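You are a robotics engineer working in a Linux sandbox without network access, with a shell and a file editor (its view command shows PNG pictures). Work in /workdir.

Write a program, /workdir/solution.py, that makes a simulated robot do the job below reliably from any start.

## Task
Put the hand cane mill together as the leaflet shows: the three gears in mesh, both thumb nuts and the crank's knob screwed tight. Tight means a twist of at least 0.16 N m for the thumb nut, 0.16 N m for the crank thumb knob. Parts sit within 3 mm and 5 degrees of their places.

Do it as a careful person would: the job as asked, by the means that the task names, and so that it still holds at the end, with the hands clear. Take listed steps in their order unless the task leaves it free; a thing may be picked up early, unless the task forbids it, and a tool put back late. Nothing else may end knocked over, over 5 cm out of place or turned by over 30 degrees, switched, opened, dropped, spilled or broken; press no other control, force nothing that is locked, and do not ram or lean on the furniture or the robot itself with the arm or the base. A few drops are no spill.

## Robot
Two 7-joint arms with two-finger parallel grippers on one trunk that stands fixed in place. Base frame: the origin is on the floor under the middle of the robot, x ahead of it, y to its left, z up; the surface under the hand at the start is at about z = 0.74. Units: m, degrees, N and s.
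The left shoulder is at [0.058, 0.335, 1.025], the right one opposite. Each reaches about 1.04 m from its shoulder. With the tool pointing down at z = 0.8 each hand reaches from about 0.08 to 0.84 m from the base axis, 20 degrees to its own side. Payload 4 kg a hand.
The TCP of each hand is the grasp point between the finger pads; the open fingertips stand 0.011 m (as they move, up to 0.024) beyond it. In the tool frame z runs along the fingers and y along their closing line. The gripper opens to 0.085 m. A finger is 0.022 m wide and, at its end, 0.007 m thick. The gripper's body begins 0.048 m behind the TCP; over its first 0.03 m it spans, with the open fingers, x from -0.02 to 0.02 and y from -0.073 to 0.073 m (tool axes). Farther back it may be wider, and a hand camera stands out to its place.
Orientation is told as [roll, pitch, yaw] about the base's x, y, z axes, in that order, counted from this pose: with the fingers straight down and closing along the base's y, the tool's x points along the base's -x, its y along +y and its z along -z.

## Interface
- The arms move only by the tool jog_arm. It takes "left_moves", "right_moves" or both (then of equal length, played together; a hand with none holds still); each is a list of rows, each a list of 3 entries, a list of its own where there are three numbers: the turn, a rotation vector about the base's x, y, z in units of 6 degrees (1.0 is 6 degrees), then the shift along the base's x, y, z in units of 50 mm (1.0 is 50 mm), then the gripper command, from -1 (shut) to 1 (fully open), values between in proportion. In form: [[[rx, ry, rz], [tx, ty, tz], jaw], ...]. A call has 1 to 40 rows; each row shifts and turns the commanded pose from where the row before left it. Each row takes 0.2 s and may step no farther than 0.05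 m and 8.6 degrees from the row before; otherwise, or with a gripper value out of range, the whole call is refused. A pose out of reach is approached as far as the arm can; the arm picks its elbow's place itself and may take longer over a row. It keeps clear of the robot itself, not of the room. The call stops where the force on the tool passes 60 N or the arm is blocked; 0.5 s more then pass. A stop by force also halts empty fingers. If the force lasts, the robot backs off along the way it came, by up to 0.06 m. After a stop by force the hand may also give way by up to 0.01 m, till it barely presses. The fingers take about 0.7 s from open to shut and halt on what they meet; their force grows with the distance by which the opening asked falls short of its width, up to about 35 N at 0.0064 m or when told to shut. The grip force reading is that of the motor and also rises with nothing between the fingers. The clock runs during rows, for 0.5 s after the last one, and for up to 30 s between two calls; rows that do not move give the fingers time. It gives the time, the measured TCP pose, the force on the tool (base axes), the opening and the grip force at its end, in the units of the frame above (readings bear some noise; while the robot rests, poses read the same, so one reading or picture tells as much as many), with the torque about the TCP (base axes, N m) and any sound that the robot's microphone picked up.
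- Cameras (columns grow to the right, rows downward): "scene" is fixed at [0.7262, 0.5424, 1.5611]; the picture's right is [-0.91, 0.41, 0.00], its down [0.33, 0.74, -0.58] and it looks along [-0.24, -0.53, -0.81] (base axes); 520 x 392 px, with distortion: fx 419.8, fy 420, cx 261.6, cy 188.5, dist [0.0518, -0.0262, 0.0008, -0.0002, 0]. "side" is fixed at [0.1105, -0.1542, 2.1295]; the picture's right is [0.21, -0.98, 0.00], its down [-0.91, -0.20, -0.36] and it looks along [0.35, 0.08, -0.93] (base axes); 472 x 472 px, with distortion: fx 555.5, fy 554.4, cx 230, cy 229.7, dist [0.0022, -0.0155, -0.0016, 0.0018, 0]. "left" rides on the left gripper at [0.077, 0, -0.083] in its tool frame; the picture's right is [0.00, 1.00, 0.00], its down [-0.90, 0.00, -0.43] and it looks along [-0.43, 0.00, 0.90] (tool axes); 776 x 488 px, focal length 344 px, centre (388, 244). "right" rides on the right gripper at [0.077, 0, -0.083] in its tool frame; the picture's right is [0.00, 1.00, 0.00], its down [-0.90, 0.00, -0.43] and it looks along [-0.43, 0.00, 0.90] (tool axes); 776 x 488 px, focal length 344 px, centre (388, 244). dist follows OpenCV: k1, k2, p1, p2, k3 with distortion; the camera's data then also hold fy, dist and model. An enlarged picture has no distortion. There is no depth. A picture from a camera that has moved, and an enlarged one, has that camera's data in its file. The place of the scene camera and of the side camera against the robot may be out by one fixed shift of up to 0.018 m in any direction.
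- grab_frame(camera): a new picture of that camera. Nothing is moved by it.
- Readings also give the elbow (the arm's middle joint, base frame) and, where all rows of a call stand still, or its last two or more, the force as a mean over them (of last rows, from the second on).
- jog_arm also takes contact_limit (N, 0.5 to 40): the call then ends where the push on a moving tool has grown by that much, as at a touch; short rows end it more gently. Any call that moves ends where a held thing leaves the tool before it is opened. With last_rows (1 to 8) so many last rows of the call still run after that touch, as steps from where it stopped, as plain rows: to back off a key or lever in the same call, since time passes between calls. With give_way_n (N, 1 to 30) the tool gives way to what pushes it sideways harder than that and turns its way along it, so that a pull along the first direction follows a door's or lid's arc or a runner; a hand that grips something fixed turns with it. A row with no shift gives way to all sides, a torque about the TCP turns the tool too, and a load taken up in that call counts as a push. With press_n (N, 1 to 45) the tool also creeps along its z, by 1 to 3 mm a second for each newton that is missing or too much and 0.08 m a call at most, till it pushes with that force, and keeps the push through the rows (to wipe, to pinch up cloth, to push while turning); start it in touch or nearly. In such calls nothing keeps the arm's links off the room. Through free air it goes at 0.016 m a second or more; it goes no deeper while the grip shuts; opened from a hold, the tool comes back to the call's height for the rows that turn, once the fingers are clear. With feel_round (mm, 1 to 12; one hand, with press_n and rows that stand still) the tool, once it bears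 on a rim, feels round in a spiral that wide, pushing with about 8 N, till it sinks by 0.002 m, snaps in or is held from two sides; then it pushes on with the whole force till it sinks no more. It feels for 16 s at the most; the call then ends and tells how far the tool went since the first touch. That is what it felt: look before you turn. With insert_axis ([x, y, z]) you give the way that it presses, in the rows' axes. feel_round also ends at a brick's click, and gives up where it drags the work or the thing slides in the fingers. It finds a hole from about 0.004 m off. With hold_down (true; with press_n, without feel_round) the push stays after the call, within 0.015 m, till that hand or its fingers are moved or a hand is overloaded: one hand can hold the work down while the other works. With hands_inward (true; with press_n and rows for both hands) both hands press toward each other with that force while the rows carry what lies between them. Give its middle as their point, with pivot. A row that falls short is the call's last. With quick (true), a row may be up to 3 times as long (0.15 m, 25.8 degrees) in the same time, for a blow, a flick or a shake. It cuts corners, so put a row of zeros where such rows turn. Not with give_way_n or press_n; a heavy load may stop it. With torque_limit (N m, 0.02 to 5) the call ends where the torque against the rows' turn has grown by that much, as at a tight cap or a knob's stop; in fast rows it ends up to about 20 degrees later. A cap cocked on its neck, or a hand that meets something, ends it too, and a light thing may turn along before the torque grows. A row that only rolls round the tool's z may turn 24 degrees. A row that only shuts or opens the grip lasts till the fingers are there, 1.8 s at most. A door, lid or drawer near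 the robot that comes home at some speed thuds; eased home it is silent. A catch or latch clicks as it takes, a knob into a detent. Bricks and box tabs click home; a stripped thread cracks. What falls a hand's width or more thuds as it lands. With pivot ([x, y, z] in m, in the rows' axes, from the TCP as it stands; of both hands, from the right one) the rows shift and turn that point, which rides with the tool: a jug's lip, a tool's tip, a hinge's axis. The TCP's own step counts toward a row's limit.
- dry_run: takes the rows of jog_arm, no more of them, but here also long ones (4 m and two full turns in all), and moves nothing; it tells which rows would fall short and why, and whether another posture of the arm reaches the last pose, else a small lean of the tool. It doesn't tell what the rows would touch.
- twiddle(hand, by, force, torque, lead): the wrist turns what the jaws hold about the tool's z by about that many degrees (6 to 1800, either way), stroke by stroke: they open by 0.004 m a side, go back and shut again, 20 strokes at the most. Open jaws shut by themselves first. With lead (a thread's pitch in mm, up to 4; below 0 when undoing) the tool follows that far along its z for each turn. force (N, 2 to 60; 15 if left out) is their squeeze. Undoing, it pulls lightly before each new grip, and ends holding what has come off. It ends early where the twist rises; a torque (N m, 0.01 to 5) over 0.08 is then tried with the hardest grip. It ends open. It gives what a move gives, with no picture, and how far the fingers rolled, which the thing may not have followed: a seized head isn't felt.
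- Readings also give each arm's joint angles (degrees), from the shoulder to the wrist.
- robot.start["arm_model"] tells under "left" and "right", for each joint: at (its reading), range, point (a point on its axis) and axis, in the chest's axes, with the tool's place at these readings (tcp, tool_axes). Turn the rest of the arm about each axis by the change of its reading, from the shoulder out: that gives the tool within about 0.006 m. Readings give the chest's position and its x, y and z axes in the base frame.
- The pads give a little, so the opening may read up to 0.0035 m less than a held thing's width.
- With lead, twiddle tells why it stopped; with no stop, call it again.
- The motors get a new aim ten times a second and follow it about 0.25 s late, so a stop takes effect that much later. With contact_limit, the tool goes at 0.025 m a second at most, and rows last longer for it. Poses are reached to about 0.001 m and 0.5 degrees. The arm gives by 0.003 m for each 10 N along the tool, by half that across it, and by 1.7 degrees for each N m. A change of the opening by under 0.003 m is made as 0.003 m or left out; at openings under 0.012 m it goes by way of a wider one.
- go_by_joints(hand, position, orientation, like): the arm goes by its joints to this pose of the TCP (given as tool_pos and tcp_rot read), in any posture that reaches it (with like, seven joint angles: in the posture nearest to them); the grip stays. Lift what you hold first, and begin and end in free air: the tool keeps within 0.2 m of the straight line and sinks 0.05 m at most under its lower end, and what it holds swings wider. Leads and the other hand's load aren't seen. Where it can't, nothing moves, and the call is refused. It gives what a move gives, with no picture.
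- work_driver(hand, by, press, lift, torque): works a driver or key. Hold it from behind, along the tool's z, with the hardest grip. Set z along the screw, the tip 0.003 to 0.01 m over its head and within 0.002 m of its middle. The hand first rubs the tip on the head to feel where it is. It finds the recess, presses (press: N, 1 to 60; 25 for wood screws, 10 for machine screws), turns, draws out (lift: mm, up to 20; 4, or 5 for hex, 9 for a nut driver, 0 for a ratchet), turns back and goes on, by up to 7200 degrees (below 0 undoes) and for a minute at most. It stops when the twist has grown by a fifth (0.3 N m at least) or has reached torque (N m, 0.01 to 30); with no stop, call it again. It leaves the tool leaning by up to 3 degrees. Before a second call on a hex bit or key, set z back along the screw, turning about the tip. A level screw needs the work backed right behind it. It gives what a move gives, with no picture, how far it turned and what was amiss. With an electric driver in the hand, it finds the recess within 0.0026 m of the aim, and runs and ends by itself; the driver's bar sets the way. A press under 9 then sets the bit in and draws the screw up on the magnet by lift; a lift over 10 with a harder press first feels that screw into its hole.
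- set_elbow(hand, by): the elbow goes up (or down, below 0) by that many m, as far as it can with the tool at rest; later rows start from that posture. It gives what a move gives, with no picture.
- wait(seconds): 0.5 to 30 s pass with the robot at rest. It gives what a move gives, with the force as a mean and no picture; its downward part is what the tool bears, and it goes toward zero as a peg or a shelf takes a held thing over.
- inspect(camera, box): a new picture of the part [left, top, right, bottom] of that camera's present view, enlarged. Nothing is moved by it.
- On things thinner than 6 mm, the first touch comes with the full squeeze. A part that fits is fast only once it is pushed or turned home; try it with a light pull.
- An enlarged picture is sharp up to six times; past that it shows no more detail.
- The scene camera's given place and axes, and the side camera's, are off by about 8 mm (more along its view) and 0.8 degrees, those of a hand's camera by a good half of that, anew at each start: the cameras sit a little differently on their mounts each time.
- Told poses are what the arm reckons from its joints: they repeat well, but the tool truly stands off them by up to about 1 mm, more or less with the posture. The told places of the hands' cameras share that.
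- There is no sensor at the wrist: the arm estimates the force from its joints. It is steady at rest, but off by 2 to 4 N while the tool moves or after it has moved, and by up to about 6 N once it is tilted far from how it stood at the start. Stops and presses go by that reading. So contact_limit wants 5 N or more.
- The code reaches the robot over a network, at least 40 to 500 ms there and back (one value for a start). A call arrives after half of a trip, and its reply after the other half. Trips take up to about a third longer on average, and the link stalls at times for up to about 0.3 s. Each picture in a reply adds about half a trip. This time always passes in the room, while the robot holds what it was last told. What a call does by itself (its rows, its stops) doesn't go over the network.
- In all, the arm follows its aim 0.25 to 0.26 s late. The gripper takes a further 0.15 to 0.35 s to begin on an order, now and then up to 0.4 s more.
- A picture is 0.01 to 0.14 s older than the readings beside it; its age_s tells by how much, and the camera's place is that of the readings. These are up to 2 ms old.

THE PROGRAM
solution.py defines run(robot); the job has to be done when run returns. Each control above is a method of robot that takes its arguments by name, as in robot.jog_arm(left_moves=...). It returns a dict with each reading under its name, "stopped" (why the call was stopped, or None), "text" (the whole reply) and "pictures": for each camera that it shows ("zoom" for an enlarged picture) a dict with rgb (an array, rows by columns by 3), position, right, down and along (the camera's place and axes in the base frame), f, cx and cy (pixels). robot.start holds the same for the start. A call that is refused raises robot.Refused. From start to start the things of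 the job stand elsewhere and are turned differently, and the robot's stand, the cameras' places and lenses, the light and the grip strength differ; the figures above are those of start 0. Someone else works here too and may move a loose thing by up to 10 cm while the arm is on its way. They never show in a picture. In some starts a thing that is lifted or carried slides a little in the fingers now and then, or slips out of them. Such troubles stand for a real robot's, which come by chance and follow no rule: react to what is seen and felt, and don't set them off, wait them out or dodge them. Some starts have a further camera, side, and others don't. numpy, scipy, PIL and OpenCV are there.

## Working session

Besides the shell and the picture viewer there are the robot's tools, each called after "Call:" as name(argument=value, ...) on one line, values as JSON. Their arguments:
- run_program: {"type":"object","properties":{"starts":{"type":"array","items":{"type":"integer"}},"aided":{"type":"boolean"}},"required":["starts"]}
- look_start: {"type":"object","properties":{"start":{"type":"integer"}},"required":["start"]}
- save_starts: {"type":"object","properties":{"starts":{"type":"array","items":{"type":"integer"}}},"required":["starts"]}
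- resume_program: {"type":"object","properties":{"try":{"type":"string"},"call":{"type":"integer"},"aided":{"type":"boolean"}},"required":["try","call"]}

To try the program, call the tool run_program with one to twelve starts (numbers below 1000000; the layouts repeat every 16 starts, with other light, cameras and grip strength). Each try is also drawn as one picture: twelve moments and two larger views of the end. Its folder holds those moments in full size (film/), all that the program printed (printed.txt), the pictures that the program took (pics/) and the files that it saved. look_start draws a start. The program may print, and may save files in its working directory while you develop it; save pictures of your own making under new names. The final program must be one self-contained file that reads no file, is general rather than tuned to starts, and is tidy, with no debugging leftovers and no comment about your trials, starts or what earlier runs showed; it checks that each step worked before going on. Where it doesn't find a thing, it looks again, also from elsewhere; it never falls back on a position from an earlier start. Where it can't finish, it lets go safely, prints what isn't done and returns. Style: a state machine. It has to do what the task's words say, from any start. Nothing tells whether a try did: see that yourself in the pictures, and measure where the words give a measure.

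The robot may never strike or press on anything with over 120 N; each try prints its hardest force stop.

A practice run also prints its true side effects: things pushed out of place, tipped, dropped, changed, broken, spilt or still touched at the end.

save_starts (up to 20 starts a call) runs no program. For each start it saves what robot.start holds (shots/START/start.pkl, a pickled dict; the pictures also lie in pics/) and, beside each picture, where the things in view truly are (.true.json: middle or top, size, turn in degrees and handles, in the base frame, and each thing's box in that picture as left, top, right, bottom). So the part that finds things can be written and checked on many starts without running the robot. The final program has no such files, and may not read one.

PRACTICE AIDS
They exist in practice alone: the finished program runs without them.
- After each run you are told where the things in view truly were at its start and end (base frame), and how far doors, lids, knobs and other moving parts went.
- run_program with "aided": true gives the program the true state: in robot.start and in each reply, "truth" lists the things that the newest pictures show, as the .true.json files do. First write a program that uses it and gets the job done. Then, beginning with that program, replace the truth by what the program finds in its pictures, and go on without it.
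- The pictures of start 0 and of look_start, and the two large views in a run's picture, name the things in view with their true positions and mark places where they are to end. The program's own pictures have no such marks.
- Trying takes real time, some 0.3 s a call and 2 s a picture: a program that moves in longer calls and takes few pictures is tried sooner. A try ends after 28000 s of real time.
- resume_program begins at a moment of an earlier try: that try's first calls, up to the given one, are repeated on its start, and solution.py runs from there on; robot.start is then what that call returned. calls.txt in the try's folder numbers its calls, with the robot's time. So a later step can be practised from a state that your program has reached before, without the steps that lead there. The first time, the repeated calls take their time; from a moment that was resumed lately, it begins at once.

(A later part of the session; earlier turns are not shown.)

```bash
cd /workdir && cat src/50_survey.py src/32_search.py; cat dev/rp.py; cat dev/off.py; ls dev; ls runs | tail -30
```

```text
# ---------------------------------------------------------------- getting to know the room

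TABLE_HEIGHT = 0.74
BASE_HEIGHT = 30 * MM
TALLEST_PART = 150 * MM
PARKED_JOINTS = [-34, 22, -17, 83, 6, 76, -3]


def parking_pose(arm):
    return Pose((0.48, 0.50 * arm.side, 1.03), turn_z(180 + 20 * arm.side) @ DOWN)


def rise(arm, clearance):
    """Lift the hand and its load this far above the tallest part."""
    lack = TABLE_HEIGHT + TALLEST_PART + clearance - arm.pose(arm.skin)[:, 2].min()
    if lack > 0:
        arm.move(within_reach(arm, arm.aim.raised(lack)))


def park(scene, arm):
    """Bring the arm aside, in its usual posture."""
    goal = parking_pose(arm)
    if arm.pose.gap(goal)[0] > 0.03:
        try:
            travel(scene, arm, goal)
        except NoWay:
            rise(arm, 110 * MM)
            arm.go_by_joints(goal, PARKED_JOINTS)
        DEV.log('parked', arm.name, arm.read('joint angles'))  #DEV
    if np.abs(arm.read("joint angles") - PARKED_JOINTS).max() > 45:
        with contextlib.suppress(Trouble):
            arm.go_by_joints(goal, PARKED_JOINTS)
        DEV.log('unfolded', arm.name, arm.read('joint angles'))  #DEV


def go_to_best(scene, arm, tools, costs):
    """Take the cheapest of these tool poses that is free and can be reached."""
    if arm.folded:
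        park(scene, arm)
    costs = costs + arm.strain(tools) + 0.04 * angle_between(tools.R[..., 0], arm.pose.R[:, 0])
    things, failures = scene.things(arm.load) + [arm.other.body], 0
    for k in np.argsort(costs)[:min(np.isfinite(costs).sum(), 300)]:
        P = swept(arm.width, [tools[k]])
        if failures < 8 and not arm.flips(tools[k]) and all(thing.distance(P) > 22 * MM for thing in things):
            try:
                return travel(scene, arm, tools[k])
            except NoWay:
                failures += 1
    raise NoWay(f"the {arm.name} camera finds no place to look from")


def look_down(scene, arm, spot, height=0.33):
    """A whole picture from about straight above a spot."""
    tools = viewpoints(arm, spot, (height, height + 0.05), (0, 15, 30))
    cameras = tools @ arm.eye
    go_to_best(scene, arm, tools, 2 * angle_between(cameras.axis, -UP) + 100 * (cameras.p[:, 2] - spot[2]))
    return arm.look()


def look_around(scene, arm, target, distances, leans, count, ignoring=None):
    """Come to one viewpoint after another, well apart and with the target in plain sight."""
    tools = viewpoints(arm, target, distances, leans)
    eyes = (tools @ arm.eye).p
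    costs = 100 * np.linalg.norm(eyes - target, axis=1)
    for shape, pose in scene.occluders(ignoring):
        for offset in 12 * MM * np.array([(1, 0, 1), (-1, 0, 1), (0, 1, 1), (0, -1, 1)]):
            costs = costs + 15 * shape.hides(pose.local(eyes), pose.local(target + offset))
    for _ in range(count):
        go_to_best(scene, arm, tools, costs)
        yield
        costs = costs + 2 * np.maximum(40 - angle_between(eyes - target, arm.pose(arm.eye.p) - target), 0)


def wary(scene):
    """The scene while parts are unaccounted for: nothing may come as low as the tallest of them."""
    scene = copy.copy(scene)
    scene.clutter = scene.clutter + [Thing(TABLE, scene.base.raised(TALLEST_PART), 5)]
    return scene


def unexplored(base):
    scene = Scene(base)
    scene.clutter = [Thing(BACKGROUND, base, 5)]
    return wary(scene)


def find_base(arms):
    """Look over the table until the base shows."""
    left, right = arms
    scene = unexplored(Pose((0.75, 0, TABLE_HEIGHT + BASE_HEIGHT)))
    for arm, x, y in ((right, 0.62, -0.17), (right, 0.70, -0.40), (left, 0.62, 0.20), (right, 0.40, -0.17)):
        park(scene, arm.other)
        view = look_down(scene, arm, np.array([x, y, TABLE_HEIGHT]), 0.42)
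        poses = [Pose((x, y, scene.base.p[2]), turn_z(yaw)) for yaw in range(-180, 180, 3)]
        placings = best_placings([EdgeMap(view, 0.4, 2.5 * MM)], BASE, poses, grid_shifts(0.24, 0.005), 3, 0.03)
        fit = max((sight_base(view, pose) for _, pose in placings), key=lambda fit: fit.support)
        DEV.log('base', fit.support, fit.pose.p * 1000, fit.pose.yaw)  #DEV
        if fit.support > 0.4:
            return Pose((*fit.pose.p[:2], scene.base.p[2]), turn_z(fit.pose.yaw))
    raise Trouble("the mill's base is nowhere to be seen")


def calibrate(scene, arm):
    """Learn how the hand's camera truly sits, from its view of the pads and from views of the base."""
    calibration = Calibration(arm.mount, scene.base)
    arm.set_jaws(55)
    pads = arm.look(arm.pose((0.011, 0, -0.004)), 0.034), arm.pose, float(arm.read("gripper_width")) / MM
    arm.set_jaws(FULL_OPENING)
    target = scene.base.raised(0.02).p
    tools = viewpoints(arm, target, (0.28, 0.33), (0, 15, 30, 45), aside=-6)
    costs = 150 * np.linalg.norm(tools.p - target, axis=1)
    for _ in range(7):
        go_to_best(scene, arm, tools, costs)
        view = arm.look(target, 0.115)
        calibration.note_base(view, sight_base(view, scene.base), CLOSE_SIGHT)
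        costs = costs + 1.5 * np.maximum(35 - angle_between(tools.axis, arm.pose.axis), 0)
        costs = costs + 0.3 * np.maximum(50 - angle_between(tools.R[..., 1], arm.pose.R[:, 1]), 0)
        if len(calibration.sightings) >= 4 and calibration.solve() < 3:
            calibration.note_pads(*pads)
            if (calibration.anchors or len(calibration.sightings) >= 6) and calibration.solve() < 3:
                return calibration
            calibration.anchors.clear()
    raise Trouble(f"the {arm.name} camera can't be calibrated")


def survey(scene, arm, offset=0.0):
    """Pictures from above of this arm's side of the table."""
    views = []
    for k, y in enumerate((0, -0.22, -0.44) if arm.side < 0 else (0.22, 0.44)):
        for x in (-0.24, -0.04, 0.16)[::1 if k % 2 else -1]:
            views.append(look_down(scene, arm, scene.base((x - offset, y + offset, -BASE_HEIGHT))))
    return views
# ---------------------------------------------------------------- searching for shapes

BINS = 8
OUTLINE_POINTS = 64


def percent(shares):
    return np.round(100 * shares).astype(np.int8)


class EdgeMap:
    """A view at a coarse scale: how much (in percent) each pixel looks like an edge of each direction."""

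    def __init__(self, view, depth, pixel=0.8 * MM):
        self.view = view
        scale = min(1.0, depth / view.f / pixel)
        size = np.round(view.size * scale).astype(int)
        small = cv2.resize(view.rgb, tuple(size), interpolation=cv2.INTER_AREA)
        self.f, self.centre = view.f * scale, (view.centre + 0.5) * scale - 0.5
        self.width, self.height = size
        tones = cv2.GaussianBlur(np.sqrt(small.astype(np.float32) + 12), (0, 0), 0.7)
        gx, gy = cv2.Sobel(tones, -1, 1, 0), cv2.Sobel(tones, -1, 0, 1)
        a, b = (gx * gx - gy * gy).sum(2), 2 * (gx * gy).sum(2)
        power, heading = (a * a + b * b) ** 0.25, 0.5 * np.arctan2(b, a)
        grid = np.stack(np.meshgrid(np.arange(size[0]), np.arange(size[1])), -1)
        step = np.stack([np.cos(heading), np.sin(heading)], -1)
        ridge = (power >= sample(power, grid + step)) & (power >= sample(power, grid - step))
        clean = np.maximum(power - 2 * max(np.median(power), 0.3), 0)
        strength = (ridge * clean / (clean + 1.5)).astype(np.float32)
        if view.mask is not None:
            strength *= cv2.resize(view.mask, tuple(size), interpolation=cv2.INTER_AREA)
        self.free = self.free_of_blockers(scale, depth)
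        self.maps = np.stack([percent(self.spread(strength, heading, k) * self.free) for k in range(BINS)])
        self.busy, self.coloured = percent(cv2.dilate(strength * self.free, np.ones((21, 21))) * self.free), {}

    @staticmethod
    def spread(strength, heading, k):
        off = np.abs(wrap(heading - k * np.pi / BINS, np.pi)) / (np.pi / BINS)
        near = strength * np.clip(1.7 - off, 0, 1).astype(np.float32)
        wide = np.maximum(0.85 * cv2.dilate(near, np.ones((3, 3))), 0.5 * cv2.dilate(near, np.ones((5, 5))))
        wide = np.maximum(near, wide)
        return wide - 0.6 * cv2.GaussianBlur(wide, (0, 0), 7)

    def free_of_blockers(self, scale, depth):
        free = np.ones((self.height, self.width), np.uint8)
        for shape, pose in self.view.blockers:
            for solid in shape.solids:
                P = pose(solid.skin(10 * MM))
                ahead = self.view.camera.local(P)[:, 2]
                P = P[(ahead > 0.02) & (ahead < depth)]
                if len(P) > 3:
                    hull = cv2.convexHull(np.round(self.view.project(P) * scale).astype(np.int32))
                    cv2.fillConvexPoly(free, hull, 0)
        return cv2.erode(free, np.ones((5, 5)), borderValue=0)

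    def blobs(self, tint):
        """Where something of this colour may be: near its pixels and near edges."""
        if tint not in self.coloured:
            colour = cv2.resize(tint.match(self.view.hsv), (self.width, self.height), interpolation=cv2.INTER_AREA)
            self.coloured[tint] = (cv2.dilate(colour, np.ones((9, 9))) * self.busy).astype(np.int8)
        return self.coloured[tint]

    def pixels(self, C):
        """Flat pixel indices for points in the camera's frame, clipped to the blank border."""
        zoom = np.float32(self.f) / np.maximum(C[2], np.float32(0.01))
        u = np.clip(C[0] * zoom + np.float32(self.centre[0] + 0.5), 0, self.width - 1)
        v = np.clip(C[1] * zoom + np.float32(self.centre[1] + 0.5), 0, self.height - 1)
        return v.astype(np.int32) * self.width + u.astype(np.int32)

    def lookup(self, image, P):
        return image.ravel()[self.pixels(self.view.camera.local(P).T.astype(np.float32))]

    def score(self, shape, poses, shifts):
        """Mean edge response, and the share in view, for each pose moved by each shift."""
        camera = self.view.camera
        outlines = [outline(shape, pose.local(camera.p)) for pose in poses]
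        P = camera.local(np.array([pose(points) for pose, (points, _) in zip(poses, outlines)]))
        T = np.array([tangents @ pose.R.T for pose, (_, tangents) in zip(poses, outlines)]) @ camera.R
        along = T[..., :2] - P[..., :2] / P[..., 2:] * T[..., 2:]
        bins = np.round(np.arctan2(along[..., 0], -along[..., 1]) * BINS / np.pi).astype(np.int32) % BINS
        P, shifts = P.astype(np.float32), (shifts @ camera.R).astype(np.float32)
        index = self.pixels([P[..., k, None] + shifts[:, k] for k in range(3)])
        share = self.free.ravel()[index].sum(1, np.int16) / OUTLINE_POINTS
        index += bins[..., None] * (self.width * self.height)
        total = self.maps.ravel()[index].sum(1, np.int16) / (100 * OUTLINE_POINTS)
        return total / np.maximum(share, 0.6), share


def outline(shape, eye):
    """A fixed number of the edge points that show from about this viewpoint."""
    offset = eye - shape.middle
    key = tuple(np.round(unit(offset) * 7).astype(int)), int(round(2 * np.log2(np.linalg.norm(offset))))
    return outline_from(shape, *key)


@functools.lru_cache(maxsize=None)
def outline_from(shape, direction, octave):
    eye = shape.middle + unit(direction) * 2 ** (octave / 2)
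    points, tangents = shape.edges(eye)
    seen = ~shape.hides(points, eye) & (np.abs((tangents * unit(eye - points)).sum(1)) < 0.96)
    seen = np.flatnonzero(seen) if seen.any() else np.arange(len(points))
    chosen = seen[np.linspace(0, len(seen) - 1, OUTLINE_POINTS).astype(int)]
    return points[chosen], tangents[chosen]


def grid_shifts(half_width, step):
    ticks = np.arange(-round(half_width / step), round(half_width / step) + 1) * step
    x, y = np.meshgrid(ticks, ticks)
    return np.column_stack([x.ravel(), y.ravel(), np.zeros(x.size)])


def joint_score(maps, shape, poses, shifts):
    """The score over several views, those that fit best counting most; zero where none sees."""
    total = np.zeros((len(poses), len(shifts)))
    weight, best = total.copy(), total.copy()
    for edge_map in maps:
        score, share = edge_map.score(shape, poses, shifts)
        counts = np.clip(2.5 * share - 1, 0, 1)
        total += counts * score
        weight += counts
        best = np.maximum(best, counts * score)
    doubt = 0.3 if len(maps) > 1 else 1e-3
    return 0.75 * total / (weight + doubt) + 0.25 * best


def best_placings(maps, shape, poses, shifts, count=1, apart=6 * MM):
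    """The best few of the shifted poses, no two of them alike, with their scores."""
    chunk = max(1, 6000 // len(shifts))
    score = np.vstack([joint_score(maps, shape, poses[k:k + chunk], shifts)
                       for k in range(0, len(poses), chunk)])
    probes = shape.skin[::max(1, len(shape.skin) // 12)]
    found = []
    for flat in np.argsort(-score, axis=None)[:60 * count]:
        i, j = np.unravel_index(flat, score.shape)
        pose = poses[i].shifted(shifts[j])
        if all(np.abs(pose(probes) - other(probes)).max() > apart for _, other in found):
            found.append((float(score[i, j]), pose))
        if len(found) == count:
            break
    return found


def align(shape, poses, views, half_width, known, count=1, others=(), across=UP):
    """Search about the given poses, in the plane across a direction, and fit the best placings closely."""
    middle = poses[0](shape.middle)
    step = max(1.0 * MM, half_width / 14)
    maps = [EdgeMap(v, np.linalg.norm(middle - v.camera.p), 0.55 * step) for v in views]
    shifts = grid_shifts(half_width, step) @ shortest_turn(UP, across).T
    fits = [fit_pose(shape, pose, views, known, max(1.2, step / MM), others)
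            for _, pose in best_placings(maps, shape, poses, shifts, count, 2.5 * step)]
    return max(fits, key=lambda fit: fit.support)


# offline replay from the pictures of a run
from off import *
EYE=Pose((0.077,0,-0.083),nearest_rotation(np.column_stack([[0,1,0],[-0.9,0,-0.43],[-0.43,0,0.9]])))
def pics(run):
    fs=[os.path.basename(f)[:-4] for f in glob.glob(f'/workdir/runs/{run}/pics/*.png') if '/000_' not in f]
    return sorted(fs,key=lambda n:int(n.split('_')[0]))
def view(run,name,mount,width=85):
    j=json.load(open(f'/workdir/runs/{run}/pics/{name}.json')); j['rgb']=np.array(Image.open(f'/workdir/runs/{run}/pics/{name}.png').convert('RGB'))
    v=View(j,mount); v.tool=v.told@EYE.inverse(); v.blockers=[(fingers_shape(width),v.tool)]; v.name=name
    return v
def explore(run):
    names=pics(run); v=view(run,names[0],Mount())
    poses=[Pose((.62,-.17,.77),turn_z(yaw)) for yaw in range(-12,12,3)]
    pl=best_placings([EdgeMap(v,0.4,2.5*MM)],BASE,poses,grid_shifts(0.24,0.005),3,0.03)
    fit=max((sight_base(v,p) for _,p in pl),key=lambda f:f.support); base=Pose((*fit.pose.p[:2],.77),turn_z(fit.pose.yaw))
    k=1; views=[]; mounts={}; bias={}
    for side in('right','left'):
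        m=mounts[side]=Mount(); z=[]; c=Calibration(m,base)
        while names[k].endswith('zoom'): z.append(names[k]); k+=1
        for n in z[1:]:
            w=view(run,n,m); c.note_base(w,sight_base(w,base),CLOSE_SIGHT)
        c.solve(); v=view(run,z[0],m,55); c.note_pads(v,v.tool,55.6); c.solve()
        taken=[view(run,n,m) for n in names[k:k+(9 if side=='right' else 6)]]; k+=len(taken); c.refine(taken); c.balance(taken)
        if side=='right': base=c.base
        bias[side]=c.base.p-base.p; views+=[w.shifted(-bias[side]) for w in taken]
    return base,views,mounts,bias,names[k:]
if __name__=='__main__':
  for run in sys.argv[2:]:
    print(run); base,views,mounts,bias,rest=explore(run)
    if sys.argv[1]=='find':
        scene=Scene(base); scene.clutter=[find_leaflet(scene,views),*find_cloths(scene,views)]
        find_parts(scene,views,FAINT)
        sheet([overlay(v,[(t.shape,t.pose) for t in scene.parts+scene.clutter]) for v in views],4,width=1800)
import sys,glob,os,types,zlib,base64,json
import numpy as np
np.set_printoptions(precision=3,suppress=True,linewidth=160)
src=''
for f in sorted(glob.glob('/workdir/src/*.py')):
    src+=open(f).read()
    if f.endswith('00_header.py'): src+=open('/workdir/dev/devlib.py').read()
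open('/tmp/off_src.py','w').write(src)
exec(compile(src,'/tmp/off_src.py','exec'))
DEV.f=sys.stdout; DEV.show=lambda *a,**k:None
from PIL import Image
def state(run,call):
    job,st=DEV.load(base64.b85encode(zlib.compress(open(f'/workdir/runs/{run}/s{call:04d}.pkl','rb').read())),None); return job
def overlay(view,items,scale=1,crop=False,others=()):
    im=cv2.resize(view.rgb,None,fx=scale,fy=scale,interpolation=cv2.INTER_CUBIC).copy(); U=[]
    for s,pose in items:
        P,T=view.visible_edges(s,pose,others)
        uv=(view.project(pose(P))+0.5)*scale-0.5; U.append(uv)
        for u in uv: cv2.circle(im,(int(round(u[0]*8)),int(round(u[1]*8))),5,(255,0,255),-1,cv2.LINE_AA,3)
    if crop and sum(map(len,U)):
        U=np.vstack(U); a=np.maximum(U.min(0)-25,0).astype(int); b=(U.max(0)+25).astype(int); im=im[a[1]:b[1],a[0]:b[0]]
    return im
def sheet(ims,cols,out='/tmp/a.png',width=None):
    rows=[]
    for i in range(0,len(ims),cols):
        r=ims[i:i+cols]; h=max(x.shape[0] for x in r)
        rows.append(np.hstack([np.pad(x,((0,h-x.shape[0]),(0,2),(0,0))) for x in r]))
    w=max(r.shape[1] for r in rows)
    M=np.vstack([np.pad(r,((0,2),(0,w-r.shape[1]),(0,0))) for r in rows])
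    if width and M.shape[1]>width: M=cv2.resize(M,None,fx=width/M.shape[1],fy=width/M.shape[1],interpolation=cv2.INTER_AREA)
    Image.fromarray(M).save(out)
base.py
build.py
cal005.pkl
cal005.py
devlib.py
drop.py
e70.py
e71.py
e72.py
ed.py
held.pkl
lg.sh
lint.py
m_base.py
m_parts.py
measure.py
mont.py
mounts.pkl
mounts_old.pkl
off.py
ov.py
pm.py
rp.py
sv.py
t1.py
t10.py
t11.py
t12.py
t13.py
t2.py
t20.py
t21.py
t22.py
t23.py
t3.py
t30.py
t31.py
t32.py
t33.py
t34.py
t35.py
t36.py
t37.py
t38.py
t39.py
t4.py
t40.py
t41.py
t42.py
t43.py
t44.py
t45.py
t46.py
t5.py
t50.py
t51.py
t52.py
t53.py
t54.py
t55.py
t56.py
t57.py
t58.py
t59.py
t6.py
t60.py
t61.py
t62.py
t63.py
t64.py
t65.py
t7.py
t70.py
t71.py
t72.py
t73.py
t74.py
t75.py
t76.py
t77.py
t78.py
t79.py
t8.py
t80.py
t81.py
t9.py
x1.py
x2.py
x3.py
x4.py
x5.py
xlib.py
xu.py
025_start168
025_start170
025_start171
025_start173
025_start175
026_start171
027_start176
027_start177
027_start178
027_start179
027_start183
027_start185
027_start186
027_start187
027_start188
027_start190
027_start191
028_start188
029_start183
030_start144
030_start145
030_start146
030_start147
030_start149
030_start151
030_start153
030_start155
030_start156
030_start157
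030_start158
```

```bash
cd /workdir && cat src/42_arm.py; cat dev/t79.py; ls runs/030_start144; ls runs/030_start144/pics | wc -l
```

```text
# ---------------------------------------------------------------- the arms

class Trouble(Exception):
    """A step did not go as it should."""


class NoWay(Trouble):
    """An arm can't get where it should."""


class Link:
    """The robot, with its latest readings."""

    def __init__(self, robot):
        self.robot, self.reading = robot, dict(robot.start)

    def call(self, control, **arguments):
        try:
            reply = getattr(self.robot, control)(**arguments)
        except self.robot.Refused as refusal:
            raise Trouble(f"{control} was refused: {refusal}")
        self.reading.update(reply)
        DEV.called(control, arguments, reply)  #DEV
        return reply


def between(start, goal, shares, extra_roll=0):
    """Poses on the straight way to goal: the tool's axis swings over while the tool rolls about it."""
    swing = shortest_turn(start.axis, goal.axis)
    roll = Pose(R=(swing @ start.R).T @ goal.R).yaw + extra_roll
    swings = Rotation.from_rotvec(np.outer(shares, rotvec(swing)), degrees=True).as_matrix()
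    rolls = Rotation.from_rotvec(np.outer(shares, UP * roll), degrees=True).as_matrix()
    return Pose(start.p + np.outer(shares, goal.p - start.p), swings @ start.R @ rolls)


def leg(start, goal, shift=0.045, degrees=8.0, extra_roll=0, eased=True):
    """The poses of a straight move, no farther apart than shift and degrees."""
    probe = between(start, goal, [0.0, 0.1], extra_roll)
    distance, angle = (10 * value for value in probe[0].gap(probe[1]))
    count = int(np.ceil(max(distance / shift, angle / degrees, 1e-3) * (1.55 if eased else 1)))
    shares = np.arange(1, count + 1) / count
    path = between(start, goal, shares * shares * (3 - 2 * shares) if eased else shares, extra_roll)
    return [path[k] for k in range(count)]


class Arm:
    """One arm with its gripper and its camera."""

    def __init__(self, link, name):
        self.link, self.name, self.side = link, name, 1 if name == "left" else -1
        start, model = link.reading, link.reading["arm_model"][name]
        chest = Pose(start["chest position"], np.transpose(start["chest axes"]))
        shoulder, elbow, wrist, tcp = chest([*model["point"][1::2], model["tcp"]])
        self.shoulder = shoulder
        self.upper, self.fore, self.hand = np.linalg.norm(np.diff([shoulder, elbow, wrist, tcp], axis=0), axis=1)
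        self.mount = Mount()
        self.lens = View(start["pictures"][name], self.mount)
        self.eye = self.pose.inverse() @ self.lens.told
        self.aim, self.opening = self.pose, FULL_OPENING
        self.load = self.hold = self.other = None
        self.span, self.shunned, self.bias = 0, [], np.zeros(3)

    def read(self, what):
        return np.array(self.link.reading[f"{self.name}_{what}"], float)

    @property
    def pose(self):
        R = Rotation.from_euler("xyz", self.read("tcp_rot"), degrees=True).as_matrix()
        return Pose(self.read("tool_pos"), R @ DOWN)

    @property
    def width(self):
        return int(np.clip(np.round(self.read("gripper_width") / MM), 0, FULL_OPENING))

    @property
    def body(self):
        return Thing(gripper_shape(self.width), self.pose, 2.5)

    @property
    def skin(self):
        """Points all over the gripper and its load, in the tool's frame."""
        return np.vstack([gripper_shape(self.width).skin] + ([self.hold(self.load.shape.skin)] if self.load else []))

    @property
    def pinching(self):
        """Whether the jaws are shut on something as wide as expected."""
        return self.opening == 0 and -4.5 < self.width - self.span < 2.5

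    @property
    def folded(self):
        """Whether the shoulder or the wrist has swung through its dead point, past which its range is short."""
        return self.read("joint angles")[[1, 5]].min() < 0

    # ---- reach

    def posture(self, tool):
        """The reach to spare (m), the upper arm's lean and the wrist's swivel, bend and roll, with the elbow up."""
        reach = tool.p - tool.axis * self.hand - self.shoulder
        length, along = np.linalg.norm(reach, axis=-1, keepdims=True), unit(reach)
        outward = np.array([0, 0.2 * self.side, 1])
        elbow_hinge = unit(np.cross(outward, along))
        cosine = np.clip((self.fore ** 2 + length ** 2 - self.upper ** 2) / (2 * self.fore * length), -1, 1)
        forearm = along * cosine - np.cross(along, elbow_hinge) * np.sqrt(1 - cosine ** 2)
        hinge = np.cross(forearm, tool.axis)
        roll = np.degrees(np.arctan2(-dot(hinge, tool.R[..., 0]), -dot(hinge, tool.R[..., 1])))
        return (self.upper + self.fore - length[..., 0], angle_between(reach - forearm * self.fore, UP),
                angle_between(hinge, elbow_hinge), angle_between(forearm, tool.axis), roll)

    def strain(self, tool):
        """A cost for how hard the arm finds these tool poses; infinite where it can't take them."""
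        spare, lean, swivel, bend, roll = self.posture(tool)
        cost = (40 * np.maximum(1 - spare / 0.035, 0) ** 2 + 4 * np.maximum(14 - spare / MM, 0) + 0.03 * np.abs(roll)
                + 0.4 * np.maximum(np.abs(roll) - 100, 0) + np.maximum(35 - bend, 0)
                + np.maximum(bend - 103, 0) + 0.3 * np.maximum(swivel - 80, 0) + 1.5 * np.maximum(20 - lean, 0))
        for pose in self.shunned:
            alike = (np.linalg.norm(tool.p - pose.p, axis=-1) < 0.1) & ((tool.R * pose.R).sum((-1, -2)) > 2.96)
            cost = cost + 40 * alike
        able = ((spare > 0.004) & (spare < 0.42) & (np.abs(roll) < 152) & (swivel < 125)
                & (bend > 18) & (bend < 113) & (lean > 5))
        return np.where(able, cost, np.inf)

    def flips(self, goal):
        """Whether the wrist would come near its dead point on the way to goal."""
        return self.posture(between(self.aim, goal, np.linspace(0, 1, 25)))[3][3:].min() < 14

    def unwinding(self, start, goal):
        """The full turns of roll to add on the way to goal, so that the wrist stays in its range."""
        rolls = self.posture(between(start, goal, np.linspace(0, 1, 25)))[-1]
        first = rolls[0] + 360 * np.round((self.side * self.read("joint angles")[6] - rolls[0]) / 360)
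        return 360 * np.round((rolls[-1] - first - wrap(np.diff(rolls)).sum()) / 360)

    # ---- moving

    def rows(self, poses):
        jaw = float(2 * self.opening / FULL_OPENING - 1)
        return {f"{self.name}_moves": [[(rotvec(b.R @ a.R.T) / 6).tolist(), ((b.p - a.p) / 0.05).tolist(), jaw]
                                       for a, b in zip([self.aim] + poses, poses)]}

    def can_follow(self, poses):
        stride = int(np.ceil(len(poses) / 39))
        return not any("fall short" in key for key in self.link.call("dry_run", **self.rows(poses[::-stride][::-1])))

    def track(self, aim=None):
        """Keep count of the commanded pose: the one aimed at, drawn toward the one that was reached."""
        on_course = aim is not None and aim.gap(self.pose)[0] < 1.6 * MM and aim.gap(self.pose)[1] < 1
        self.aim = between(aim, self.pose, [0.35])[0] if on_course else self.pose
        if self.load:
            self.load.pose = self.pose @ self.hold

    def play(self, poses, **options):
        """Run through the poses, and return why the arm stopped, if it did."""
        for k in range(0, len(poses), 40):
            stopped = self.link.call("jog_arm", **self.rows(poses[k:k + 40]), **options)["stopped"]
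            if stopped or "press_n" in options or "give_way_n" in options:
                self.track()
            elif k + 40 < len(poses):
                self.aim = poses[k + 39]
            else:
                self.track(poses[-1])
            if stopped:
                return stopped
        return None

    def follow(self, poses):
        """Run through the poses and come to rest."""
        stopped = self.play(poses + poses[-1:] * 2)
        if stopped and self.load is None and "left the tool" in stopped:
            nearest = int(np.argmin([pose.gap(self.pose) @ np.array([1, MM]) for pose in poses]))
            stopped = self.play(leg(self.aim, poses[nearest]) + poses[nearest:] + poses[-1:])
        if stopped:
            raise Trouble(f"the {self.name} arm was stopped: {stopped}")

    def move(self, goal, shift=0.03):
        self.follow(leg(self.aim, goal, shift))

    def settle(self, goal, point, tolerance, tries=3):
        """Bring the tool to goal, until a point that rides with it is that near its place sideways."""
        for _ in range(tries):
            self.move(goal, 0.015)
            off = np.hypot(*(point - self.pose(goal.local(point)))[:2])
            if off < tolerance:
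                break
        if off > 2.5 * MM:
            self.shunned.append(goal)
            raise NoWay(f"the {self.name} arm falls short")

    def feel(self, goal, newtons):
        """Move straight toward goal, until it is reached or a touch ends the move."""
        stopped = self.play(leg(self.aim, goal, 0.005, 3.0, eased=False) + [goal] * 2, contact_limit=newtons)
        if stopped and self.load and "left the tool" in stopped:
            raise Trouble(f"the {self.load.kind.name} left the fingers")

    def press(self, newtons, rows=5, **options):
        """Push straight down with this force."""
        self.play([self.aim] * rows, press_n=newtons, insert_axis=[0, 0, -1], **options)

    def go_by_joints(self, goal, joints):
        """Swing to the goal, in the posture that is nearest to these joint angles."""
        orientation = Rotation.from_matrix(goal.R @ DOWN).as_euler("xyz", degrees=True)
        self.link.call("go_by_joints", hand=self.name, position=goal.p.tolist(), orientation=orientation.tolist(),
                       like=joints)
        self.track()

    def set_jaws(self, opening):
        self.opening = min(opening, FULL_OPENING)
        self.play([self.aim])

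    def twiddle(self, degrees, torque):
        """Screw down what lies between the jaws, and tell whether the twist rose to the torque."""
        self.load = None
        reply = self.link.call("twiddle", hand=self.name, by=degrees, torque=torque, lead=THREAD_PITCH)
        self.opening = self.width
        self.track()
        return "twist" in (reply["stopped"] or "")

    # ---- looking

    def look(self, centre=None, radius=None):
        """A picture of the hand's camera: all of it, or enlarged about a ball."""
        if centre is None:
            picture = self.link.call("grab_frame", camera=self.name)["pictures"][self.name]
        else:
            picture = self.link.call("inspect", camera=self.name, box=self.box(centre, radius))["pictures"]["zoom"]
        blockers = [(fingers_shape(self.width), self.pose), (self.other.body.shape, self.other.pose)]
        view = View(picture, self.mount, blockers)
        view.told.p = self.pose(self.eye.p)
        return view

    def box(self, centre, radius):
        lens = self.lens
        x, y, depth = (self.pose @ self.eye @ self.mount.error).local(centre)
        depth = max(depth, 0.03)
        share = np.clip(2 * lens.f * radius * np.hypot(depth, y) / depth ** 2 / lens.size[1], 1 / 6, 1)
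        size = lens.size * share
        corner = np.clip(lens.centre + lens.f * np.array([x, y]) / depth - size / 2, 0, lens.size - size)
        return [float(value) for value in (*corner, *(corner + size))]


from t78 import *
import rp
run='030_start144'; base,mounts,bias=pickle.load(open('/tmp/c144.pkl','rb')); m=mounts['right']
DEV.log=lambda *a:print(*a)
for fn in (refit_held,):
    v=rp.view(run,'117_zoom',m,16); part=Part(GUIDE,base@at_mm(-10,200,-22,90)); fit=refit(part,v,[],False)
    hold=min((g for g in GUIDE.grips if g.width==6 and g.cost==0),key=lambda g:(fit.pose@g.tool).backed(STANDOFF).gap(v.tool)@np.array([1,MM])).hold; ims=[]
    for n in (123,128,134,137):
        v=rp.view(run,f'{n}_zoom',m,6); part.pose=v.tool@hold; print(n)
        f=fn(part,v.tool,v); hold=v.tool.inverse()@f.pose; ims.append(overlay(v,[(GUIDE.shape,f.pose)],1.5,True))
    sheet(ims,4)
calls.txt
film
film.png
pics
printed.txt
solution.py
466
```

```bash
cd /workdir && cat runs/030_start144/printed.txt; ls runs/030_start144/pics/*.png | xargs -n1 basename | sort -V | tr '\n' ' ' | head -c 3000; echo; cat dev/pm.py; cat dev/t78.py | head -50
```

```text
carry: the cane guide has shifted in the fingers
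carry: the left arm was stopped: stopped in row 5 (left hand): the held thing left the tool; the commanded pose is now the measured one
carry: the right arm was stopped: stopped in row 11 (right hand): the held thing left the tool; the commanded pose is now the measured one
take: the right arm was stopped: stopped in row 6 (right hand): the held thing left the tool; the commanded pose is now the measured one
000_left.png 000_right.png 000_scene.png 000_side.png 008_right.png 010_zoom.png 015_zoom.png 019_zoom.png 023_zoom.png 027_zoom.png 030_right.png 034_right.png 037_right.png 041_right.png 044_right.png 048_right.png 051_right.png 055_right.png 058_right.png 063_zoom.png 068_zoom.png 071_zoom.png 075_zoom.png 078_zoom.png 082_left.png 085_left.png 089_left.png 092_left.png 096_left.png 099_left.png 107_zoom.png 108_right.png 111_zoom.png 112_right.png 117_zoom.png 123_zoom.png 128_zoom.png 134_zoom.png 135_zoom.png 137_zoom.png 143_zoom.png 148_zoom.png 149_right.png 152_zoom.png 153_right.png 157_zoom.png 163_zoom.png 166_zoom.png 167_zoom.png 170_zoom.png 191_zoom.png 195_zoom.png 196_right.png 200_zoom.png 201_right.png 205_zoom.png 210_zoom.png 214_zoom.png 215_zoom.png 217_zoom.png 232_zoom.png 236_zoom.png 237_right.png 241_zoom.png 242_right.png 246_zoom.png 251_zoom.png 255_zoom.png 256_zoom.png 258_zoom.png 275_zoom.png 281_zoom.png 282_left.png 285_zoom.png 286_left.png 291_zoom.png 296_zoom.png 299_zoom.png 300_zoom.png 302_zoom.png 310_zoom.png 314_zoom.png 315_left.png 318_zoom.png 319_left.png 324_zoom.png 329_zoom.png 340_left.png 344_left.png 347_left.png 351_zoom.png 352_left.png 355_zoom.png 356_left.png 361_zoom.png 366_zoom.png 369_zoom.png 370_zoom.png 372_zoom.png 377_zoom.png 382_zoom.png 383_left.png 386_zoom.png 387_left.png 391_zoom.png 396_zoom.png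 399_zoom.png 400_zoom.png 402_zoom.png 410_zoom.png 414_zoom.png 417_zoom.png 424_zoom.png 425_right.png 428_zoom.png 429_right.png 433_zoom.png 438_zoom.png 441_zoom.png 442_zoom.png 444_zoom.png 452_zoom.png 458_zoom.png 459_left.png 462_zoom.png 463_left.png 467_zoom.png 472_zoom.png 476_zoom.png 477_zoom.png 479_zoom.png 491_zoom.png 497_zoom.png 498_right.png 501_zoom.png 502_right.png 506_zoom.png 511_zoom.png 515_zoom.png 516_zoom.png 518_zoom.png 523_zoom.png 527_zoom.png 528_right.png 531_zoom.png 532_right.png 536_zoom.png 541_zoom.png 545_zoom.png 546_zoom.png 548_zoom.png 575_zoom.png 579_zoom.png 580_right.png 583_zoom.png 584_right.png 588_zoom.png 593_zoom.png 596_zoom.png 597_zoom.png 600_zoom.png 629_zoom.png 633_zoom.png 634_right.png 637_zoom.png 638_right.png 642_zoom.png 647_zoom.png 650_zoom.png 651_zoom.png 652_zoom.png 654_zoom.png 665_zoom.png 669_zoom.png 670_right.png 673_zoom.png 674_right.png 678_zoom.png 683_zoom.png 694_right.png 697_right.png 700_right.png 704_zoom.png 705_right.png 708_zoom.png 709_right.png 713_zoom.png 719_zoom.png 722_zoom.png 723_zoom.png 724_zoom.png 726_zoom.png 734_zoom.png 738_zoom.png 739_right.png 742_zoom.png 743_right.png 747_zoom.png 752_zoom.png 755_zoom.png 756_zoom.png 757_zoom.png 759_zoom.png 767_zoom.png 772_zoom.png 773_right.png 776_zoom.png 777_right.png 781_zoom.png 795_right.png 798_right.png 801_right.png 805_zoom.png 806_right.png 809_zoom.png 810_right.png 814_zoom.png 819_zoom.png 822_zoom.png 823_zoom.png 824_zoom.png 827_zoom.png 835_zoom.png 839_zoom.png 840_right.png 843_zoom.png 844_right.png 8
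import sys,glob,os
from PIL import Image,ImageDraw
d,cols,scale=sys.argv[1],int(sys.argv[2]),float(sys.argv[3])
fs=[f for n in sys.argv[4:] for f in (glob.glob(f'/workdir/runs/{d}/pics/{int(n):03d}_*.png') if n.isdigit() else [n])]
W,H=int(776*scale),int(488*scale)
M=Image.new('RGB',(W*cols,H*((len(fs)+cols-1)//cols)))
for k,f in enumerate(fs):
    im=Image.open(f).convert('RGB').resize((W,H),Image.LANCZOS); ImageDraw.Draw(im).text((4,4),f.split('/')[-3][-3:]+' '+os.path.basename(f),fill=(255,255,0)); M.paste(im,((k%cols)*W,(k//cols)*H))
M.save('/tmp/a.png')
from t76 import *
def plain_roller(square_top,tip_top=None):
    s=Shape(1.2); s.rod(7,2,16,rings=(0,)); s.ring(5.6,0)
    s.solids+=[Rod(5.6,0,2),Rod(20.8,16,76),Rod(22,18.9,19.1),Rod(22,72.9,73.1)]
    for z in (16,76): s.ring(21,z)
    s.spacing=3
    for z in (19,73): s.ring(22,z,sparse=0.6)
    s.wall(21.5,16,76); s.spacing=0.8; s.rod(7,76,90)
    s.block((-4.9,4.9),(-4.9,4.9),(90,square_top-2)); s.solids.append(Block((-3.4,3.4),(-3.4,3.4),(square_top-2,square_top))); s.rectangle((-3.4,3.4),(-3.4,3.4),square_top)
    if tip_top: s.rod(2.9,square_top,tip_top,rings=())
    return s
PL={LONG_ROLLER:plain_roller(122.5,134),SHORT_ROLLER:plain_roller(110)}
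def covered(shape,pose,view):
    if view.mask is None: return 1
    inside=np.zeros(view.mask.shape,np.uint8)
    cv2.fillConvexPoly(inside,cv2.convexHull(np.round(view.project(pose(shape.skin))).astype(np.int32)),1)
    m=cv2.erode(view.mask,np.ones((9,9)))
    return float((m*inside).sum()/max(m.sum(),1))
def make(plain=False,cover=True,w=0.5,ps=0.04,pm=0.08,pw=0.004,log=False):
  def fn(part,tool,view):
    shape=PL.get(part.kind,part.shape) if plain else part.shape
    view,closing=view.tinted(part.kind.looks.edge_tint),tool.R[:,1]
    across=unit(np.cross(closing,part.pose.axis+0.1*tool.axis))
    axes=np.column_stack([across,closing,np.cross(across,closing)])
    pinch,skew=tool((0,0,0.01)),angle_between(closing,part.pose.axis)-90
    righted=[part.pose.turned(turn(across,-share*skew),pinch) for share in (0.5,1) if 2<abs(skew)<15]
    down=unit(closing*closing[2]-UP+0.05*tool.axis)
    C=[(0,fit_pose(shape,pose,[view],stiffness((0.5,0.3,0.5),(0.3,0.5,1.5),axes),0.6)) for pose in [part.pose,*righted]]
    C+=[(ps,fit_pose(shape,part.pose.shifted(down*d*MM),[view],stiffness((1,0.3,1),(0.3,1.5,1.5),axes),0.8)) for d in (3,5,7,9)]
    poses=[part.pose.turned(turn(closing,swing),pinch) for swing in range(-24,25,2)]
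    shifts=grid_shifts(12*MM,MM)@axes[:,[0,2,1]].T
    edges=EdgeMap(view,np.linalg.norm(part.middle-view.camera.p),0.5*MM)
    for _,pose in best_placings([edges],shape,poses,shifts,3,2*MM):
        f=fit_pose(shape,pose,[view],stiffness((2,0.5,2),(1,3,5),axes),1.0)
        C.append((pm+pw*angle_between(f.pose.axis,part.pose.axis),f))
    sc=[((1-w)*f.support+w*f.weakest)*(covered(shape,f.pose,view) if cover else 1)-p for p,f in C]
    if log:
        for (p,f),s in zip(C,sc): print('      %.2f sup %.2f weak %.2f cov %.2f n %d'%(s,f.support,f.weakest,covered(shape,f.pose,view),f.count),(f.pose.p-part.pose.p)@tool.R*1000,rotvec(f.pose.R@part.pose.R.T)@tool.R)
    return C[int(np.argmax(sc))][1]
  return fn
if __name__=='__main__':
    fns=[refit_held,make(w=0,cover=False),make(cover=False),make(),make(plain=True)]
    N=['cane guide','short roller','long roller','spacer sleeve','crank thumb knob']
    print('slides'); test(fns,N,per=40)
    print('none'); test(fns,N,per=40,slide=(0,0),seed=3)
```

```bash
cd /workdir && python3 dev/pm.py 030_start144 3 0.6 137 143 191 275 310 377 410 414 417
```

```text
(no output)
```

View /tmp/a.png

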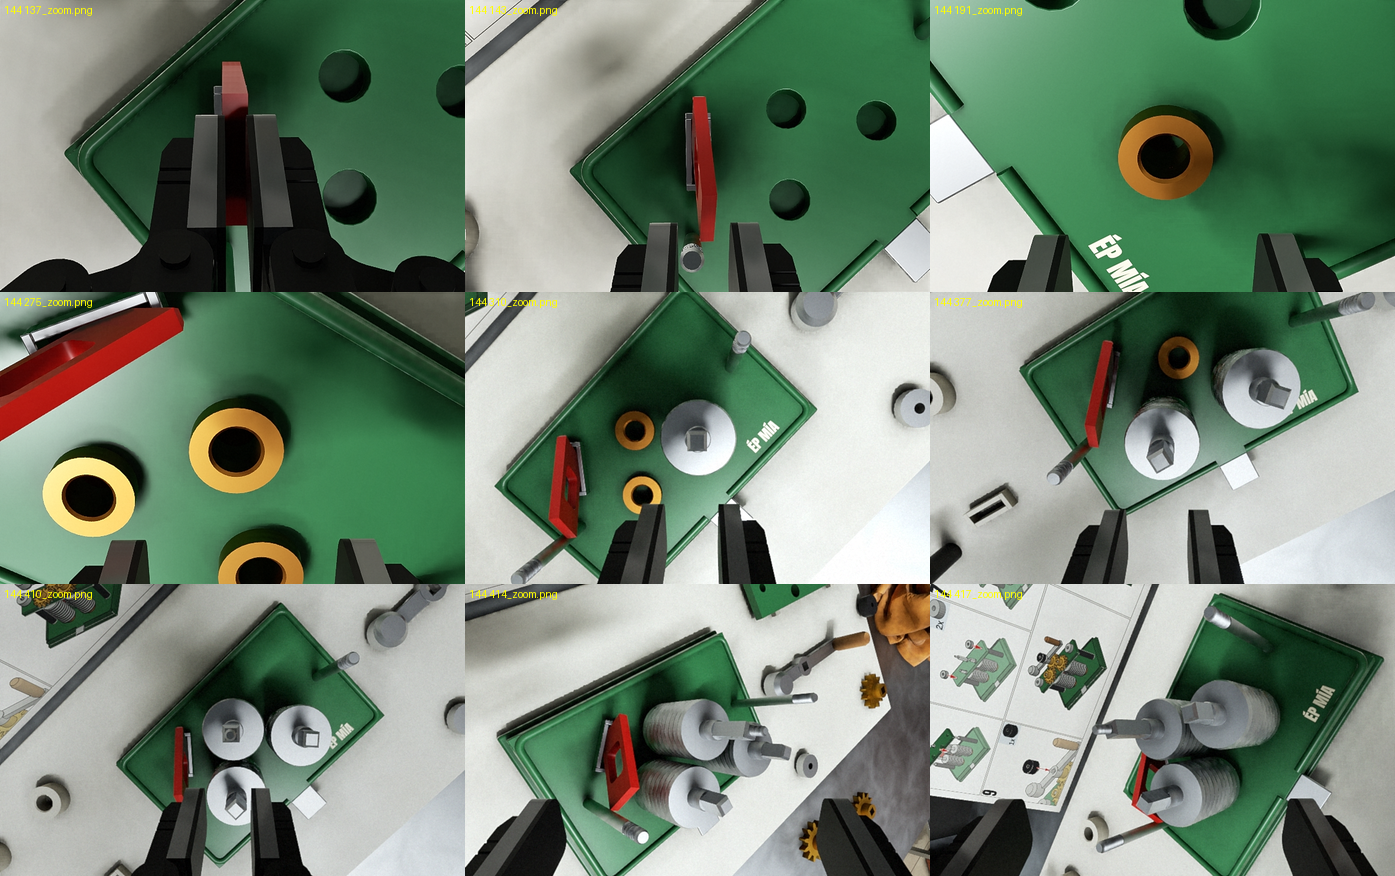

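```bash
cd /workdir && ls /tmp/c144.pkl; cat src/20_shapes.py | sed -n 1,199p
```

```text
/tmp/c144.pkl
# ---------------------------------------------------------------- the mill's parts (sizes in mm)

HOLES = ((-18, -31), (-18, 31), (18, 0))
STUDS = ((0, -82), (0, 82))
SLOT = at_mm(31, 50, 0, -40.9)
HANDLE, COUNTERWEIGHT = (0, -72.3), (0, 57.4)
THREAD_PITCH = 1.25
BUSH_HEIGHT = 19.5


def base_shape():
    s = Shape(1.5)
    s.solids += [Block((-68, 68), (-104, 104), (-22, 0)), Block((-90, -68), (-12, 12), (-22, 0)),
                 Block((-19.6, 19.6), (-6.45, 6.45), (0, 10), SLOT)]
    s.spacing = 3
    s.rectangle((-68.2, 68.2), (-104.1, 104.1), 0.4)
    s.spacing = 1.2
    for at in HOLES:
        s.ring(10.3, 0, at)
    for at in STUDS:
        s.rod(4, 0, 97, at, rings=())
        s.ring(3, 98, at)
    s.rectangle((-19.6, 19.6), (-6.45, 6.45), 10, SLOT)
    s.rectangle((-16.35, 16.35), (-3.28, 3.28), 10, SLOT)
    return s


def guide_shape():
    s = Shape(1.0)
    s.block((-16, 16), (-3, 3), (0, 62))
    s.spacing = 0.2
    for x, z in itertools.product((-16, 16), (0, 62)):
        s.line((x, -2.5, z), (x, 2.5, z))
    s.spacing = 1.0
    s.voids.append(Block((-10.5, 10.5), (-3.1, 3.1), (21.3, 46.3)))
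    for y in (-3, 3):
        for x in (-10.5, 10.5):
            s.line((x, y, 25), (x, y, 42.5))
        for z in (21.3, 46.3):
            s.line((-6.5, y, z), (6.5, y, z))
    return s


def bush_shape():
    s = Shape(1.0)
    s.rod(14, 11.5, BUSH_HEIGHT)
    s.rod(10, 1, 11.5, rings=(0,))
    s.solids.append(Rod(9, 0, 1))
    s.bore(7.37, 0, 18.5)
    s.bore(8.36, 18.5, BUSH_HEIGHT, rings=(1,))
    return s


def roller_shape(square_top, tip_top=None):
    s = Shape(1.2)
    s.rod(7, 2, 16, rings=(0,))
    s.ring(5.6, 0)
    s.solids += [Rod(5.6, 0, 2), Rod(20.8, 16, 76), Rod(22, 18.9, 19.1), Rod(22, 72.9, 73.1)]
    for z in (16, 76):
        s.ring(21, z)
    s.spacing = 3
    for z in range(19, 76, 6):
        s.ring(22, z, sparse=1.5)
    s.wall(21.5, 16, 76)
    s.spacing = 1.2
    s.rod(7, 76, 90)
    s.block((-4.9, 4.9), (-4.9, 4.9), (90, square_top - 2))
    s.solids.append(Block((-3.4, 3.4), (-3.4, 3.4), (square_top - 2, square_top)))
    s.rectangle((-3.4, 3.4), (-3.4, 3.4), square_top)
    if tip_top:
        s.rod(2.9, square_top, tip_top, rings=())
    return s


def square_shape(top, tip_top=None):
    """The square end of a roller's shaft."""
    s = Shape(0.6)
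    s.block((-4.9, 4.9), (-4.9, 4.9), (90, top - 2))
    s.rectangle((-3.4, 3.4), (-3.4, 3.4), top)
    if tip_top:
        s.rod(2.9, top, tip_top, rings=())
    return s


def sleeve_shape():
    s = Shape(1.0)
    s.rod(9, 0, 70)
    s.bore(4.55, 0, 70)
    return s


def bridge_shape():
    s = Shape(2.0)
    s.block((-29, 29), (-98, 98), (0, 10))
    s.spacing = 1.2
    for at in HOLES:
        s.bore(7.7, 0, 10, at)
    for at in STUDS:
        s.bore(4.7, 0, 10, at)
    return s


def thumb_shape(radius, collar_radius, collar_top, top, bore):
    s = Shape(1.0)
    s.rod(radius, collar_top, top)
    s.rod(collar_radius, 0, collar_top, rings=(0,))
    s.bore(bore, 0, top)
    return s


def gear_shape():
    s = Shape(1.0)
    s.rod(11, 10, 22)
    s.solids.append(Rod(19, 0, 10))
    s.voids.append(Block((-5.3, 5.3), (-5.3, 5.3), (-0.05, 22.05)))
    profile = np.array([(18.8, -2.7), (23.7, -2.27), (27, -0.93), (27, 0.93), (23.7, 2.27), (18.8, 2.7)])
    for yaw in range(0, 180, 30):
        s.solids.append(Block((-26.5, 26.5), (-1.6, 1.6), (0, 10), at_mm(yaw=yaw)))
    for z in (0, 10):
        tooth = np.column_stack([profile, np.full(len(profile), z)])
        s.loop(np.vstack([tooth @ turn_z(yaw).T for yaw in range(0, 360, 30)]))
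    for z in (0, 22):
        s.rectangle((-5.3, 5.3), (-5.3, 5.3), z)
    return s


def gear_bore_shape():
    s = Shape(0.6)
    s.solids.append(Rod(11, 0, 22))
    for z in (0, 22):
        s.rectangle((-5.3, 5.3), (-5.3, 5.3), z)
    return s


def crank_shape():
    s = Shape(1.2)
    s.rod(12, 0, 12)
    s.rectangle((-5.27, 5.27), (-5.27, 5.27), 12)
    s.voids.append(Block((-5.27, 5.27), (-5.27, 5.27), (-0.05, 12.05)))
    s.solids.append(Block((-8, 8), (-81, 57), (4, 10.7)))
    for x, z in itertools.product((-8, 8), (4, 10.7)):
        s.line((x, -81, z), (x, -10, z))
        s.line((x, 10, z), (x, 43, z))
    s.rod(9, 14, 53, HANDLE, rings=())
    s.solids.append(Rod(7, 10, 56, HANDLE))
    s.ring(7, 56, HANDLE)
    s.rod(15.5, 6, 21.3, COUNTERWEIGHT)
    s.solids.append(Rod(11, 21.3, 26.4, COUNTERWEIGHT))
    s.ring(11, 26.4, COUNTERWEIGHT)
    return s


def board_shape():
    s = Shape(5.0)
    s.block((-170.3, 149.2), (-399.5, 399.5), (-30, -22))
    return s


def fixtures_shape():
    """What the work board carries beside the base: stands, pegs, a holder and rails."""
    s = Shape(1.5)
    for y in (180, 265, 350):
        s.rod(16, -22, -5.5, (90, y))
        s.bore(7.6, -22, -5.5, (90, y), rings=(1,))
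    for y in (290, 350):
        s.rod(4, -22, -8, (-10, y))
    s.block((-18, -2), (180, 220), (-22, -8))
    for y in (-205, -325):
        s.block((55, 125), (y - 4, y + 4), (-22, -14))
    return s


def box_shape(x, y, z):
    s = Shape()
    s.solids.append(Block(x, y, z))
    return s


def leaflet_shape(*sides):
    """The leaflet on its stand, with the edges of its lower corners on the given sides."""
    s = Shape(3.0)
    lean = Pose((0, 0, 4 * MM), turn((0, 1, 0), -60))
    for side in sides:
        corner, *ends = lean(np.array([(0, 210, 0), (0, 90, 0), (130, 210, 0)]) * [1, side, 1] * MM) / MM
        for end in ends:
            s.line(corner, end)
    s.solids += [Block((0, 297), (-210, 210), (-4, 0), lean), Block((60, 200), (-209, 209), (0, 100))]
    return s


BASE = base_shape()
BOARD = board_shape()
FIXTURES = fixtures_shape()
TABLE = box_shape((-500, 600), (-1000, 1000), (-80, -30))
LEAFLET, LEAFLET_CORNERS = leaflet_shape(-1, 1), (leaflet_shape(-1), leaflet_shape(1))
BACKGROUND = Shape()
BACKGROUND.solids.append(Block((0, 330), (-240, 240), (-200, 0), at_mm(162, 0, -26) @ Pose(R=turn((0, 1, 0), -60))))
```

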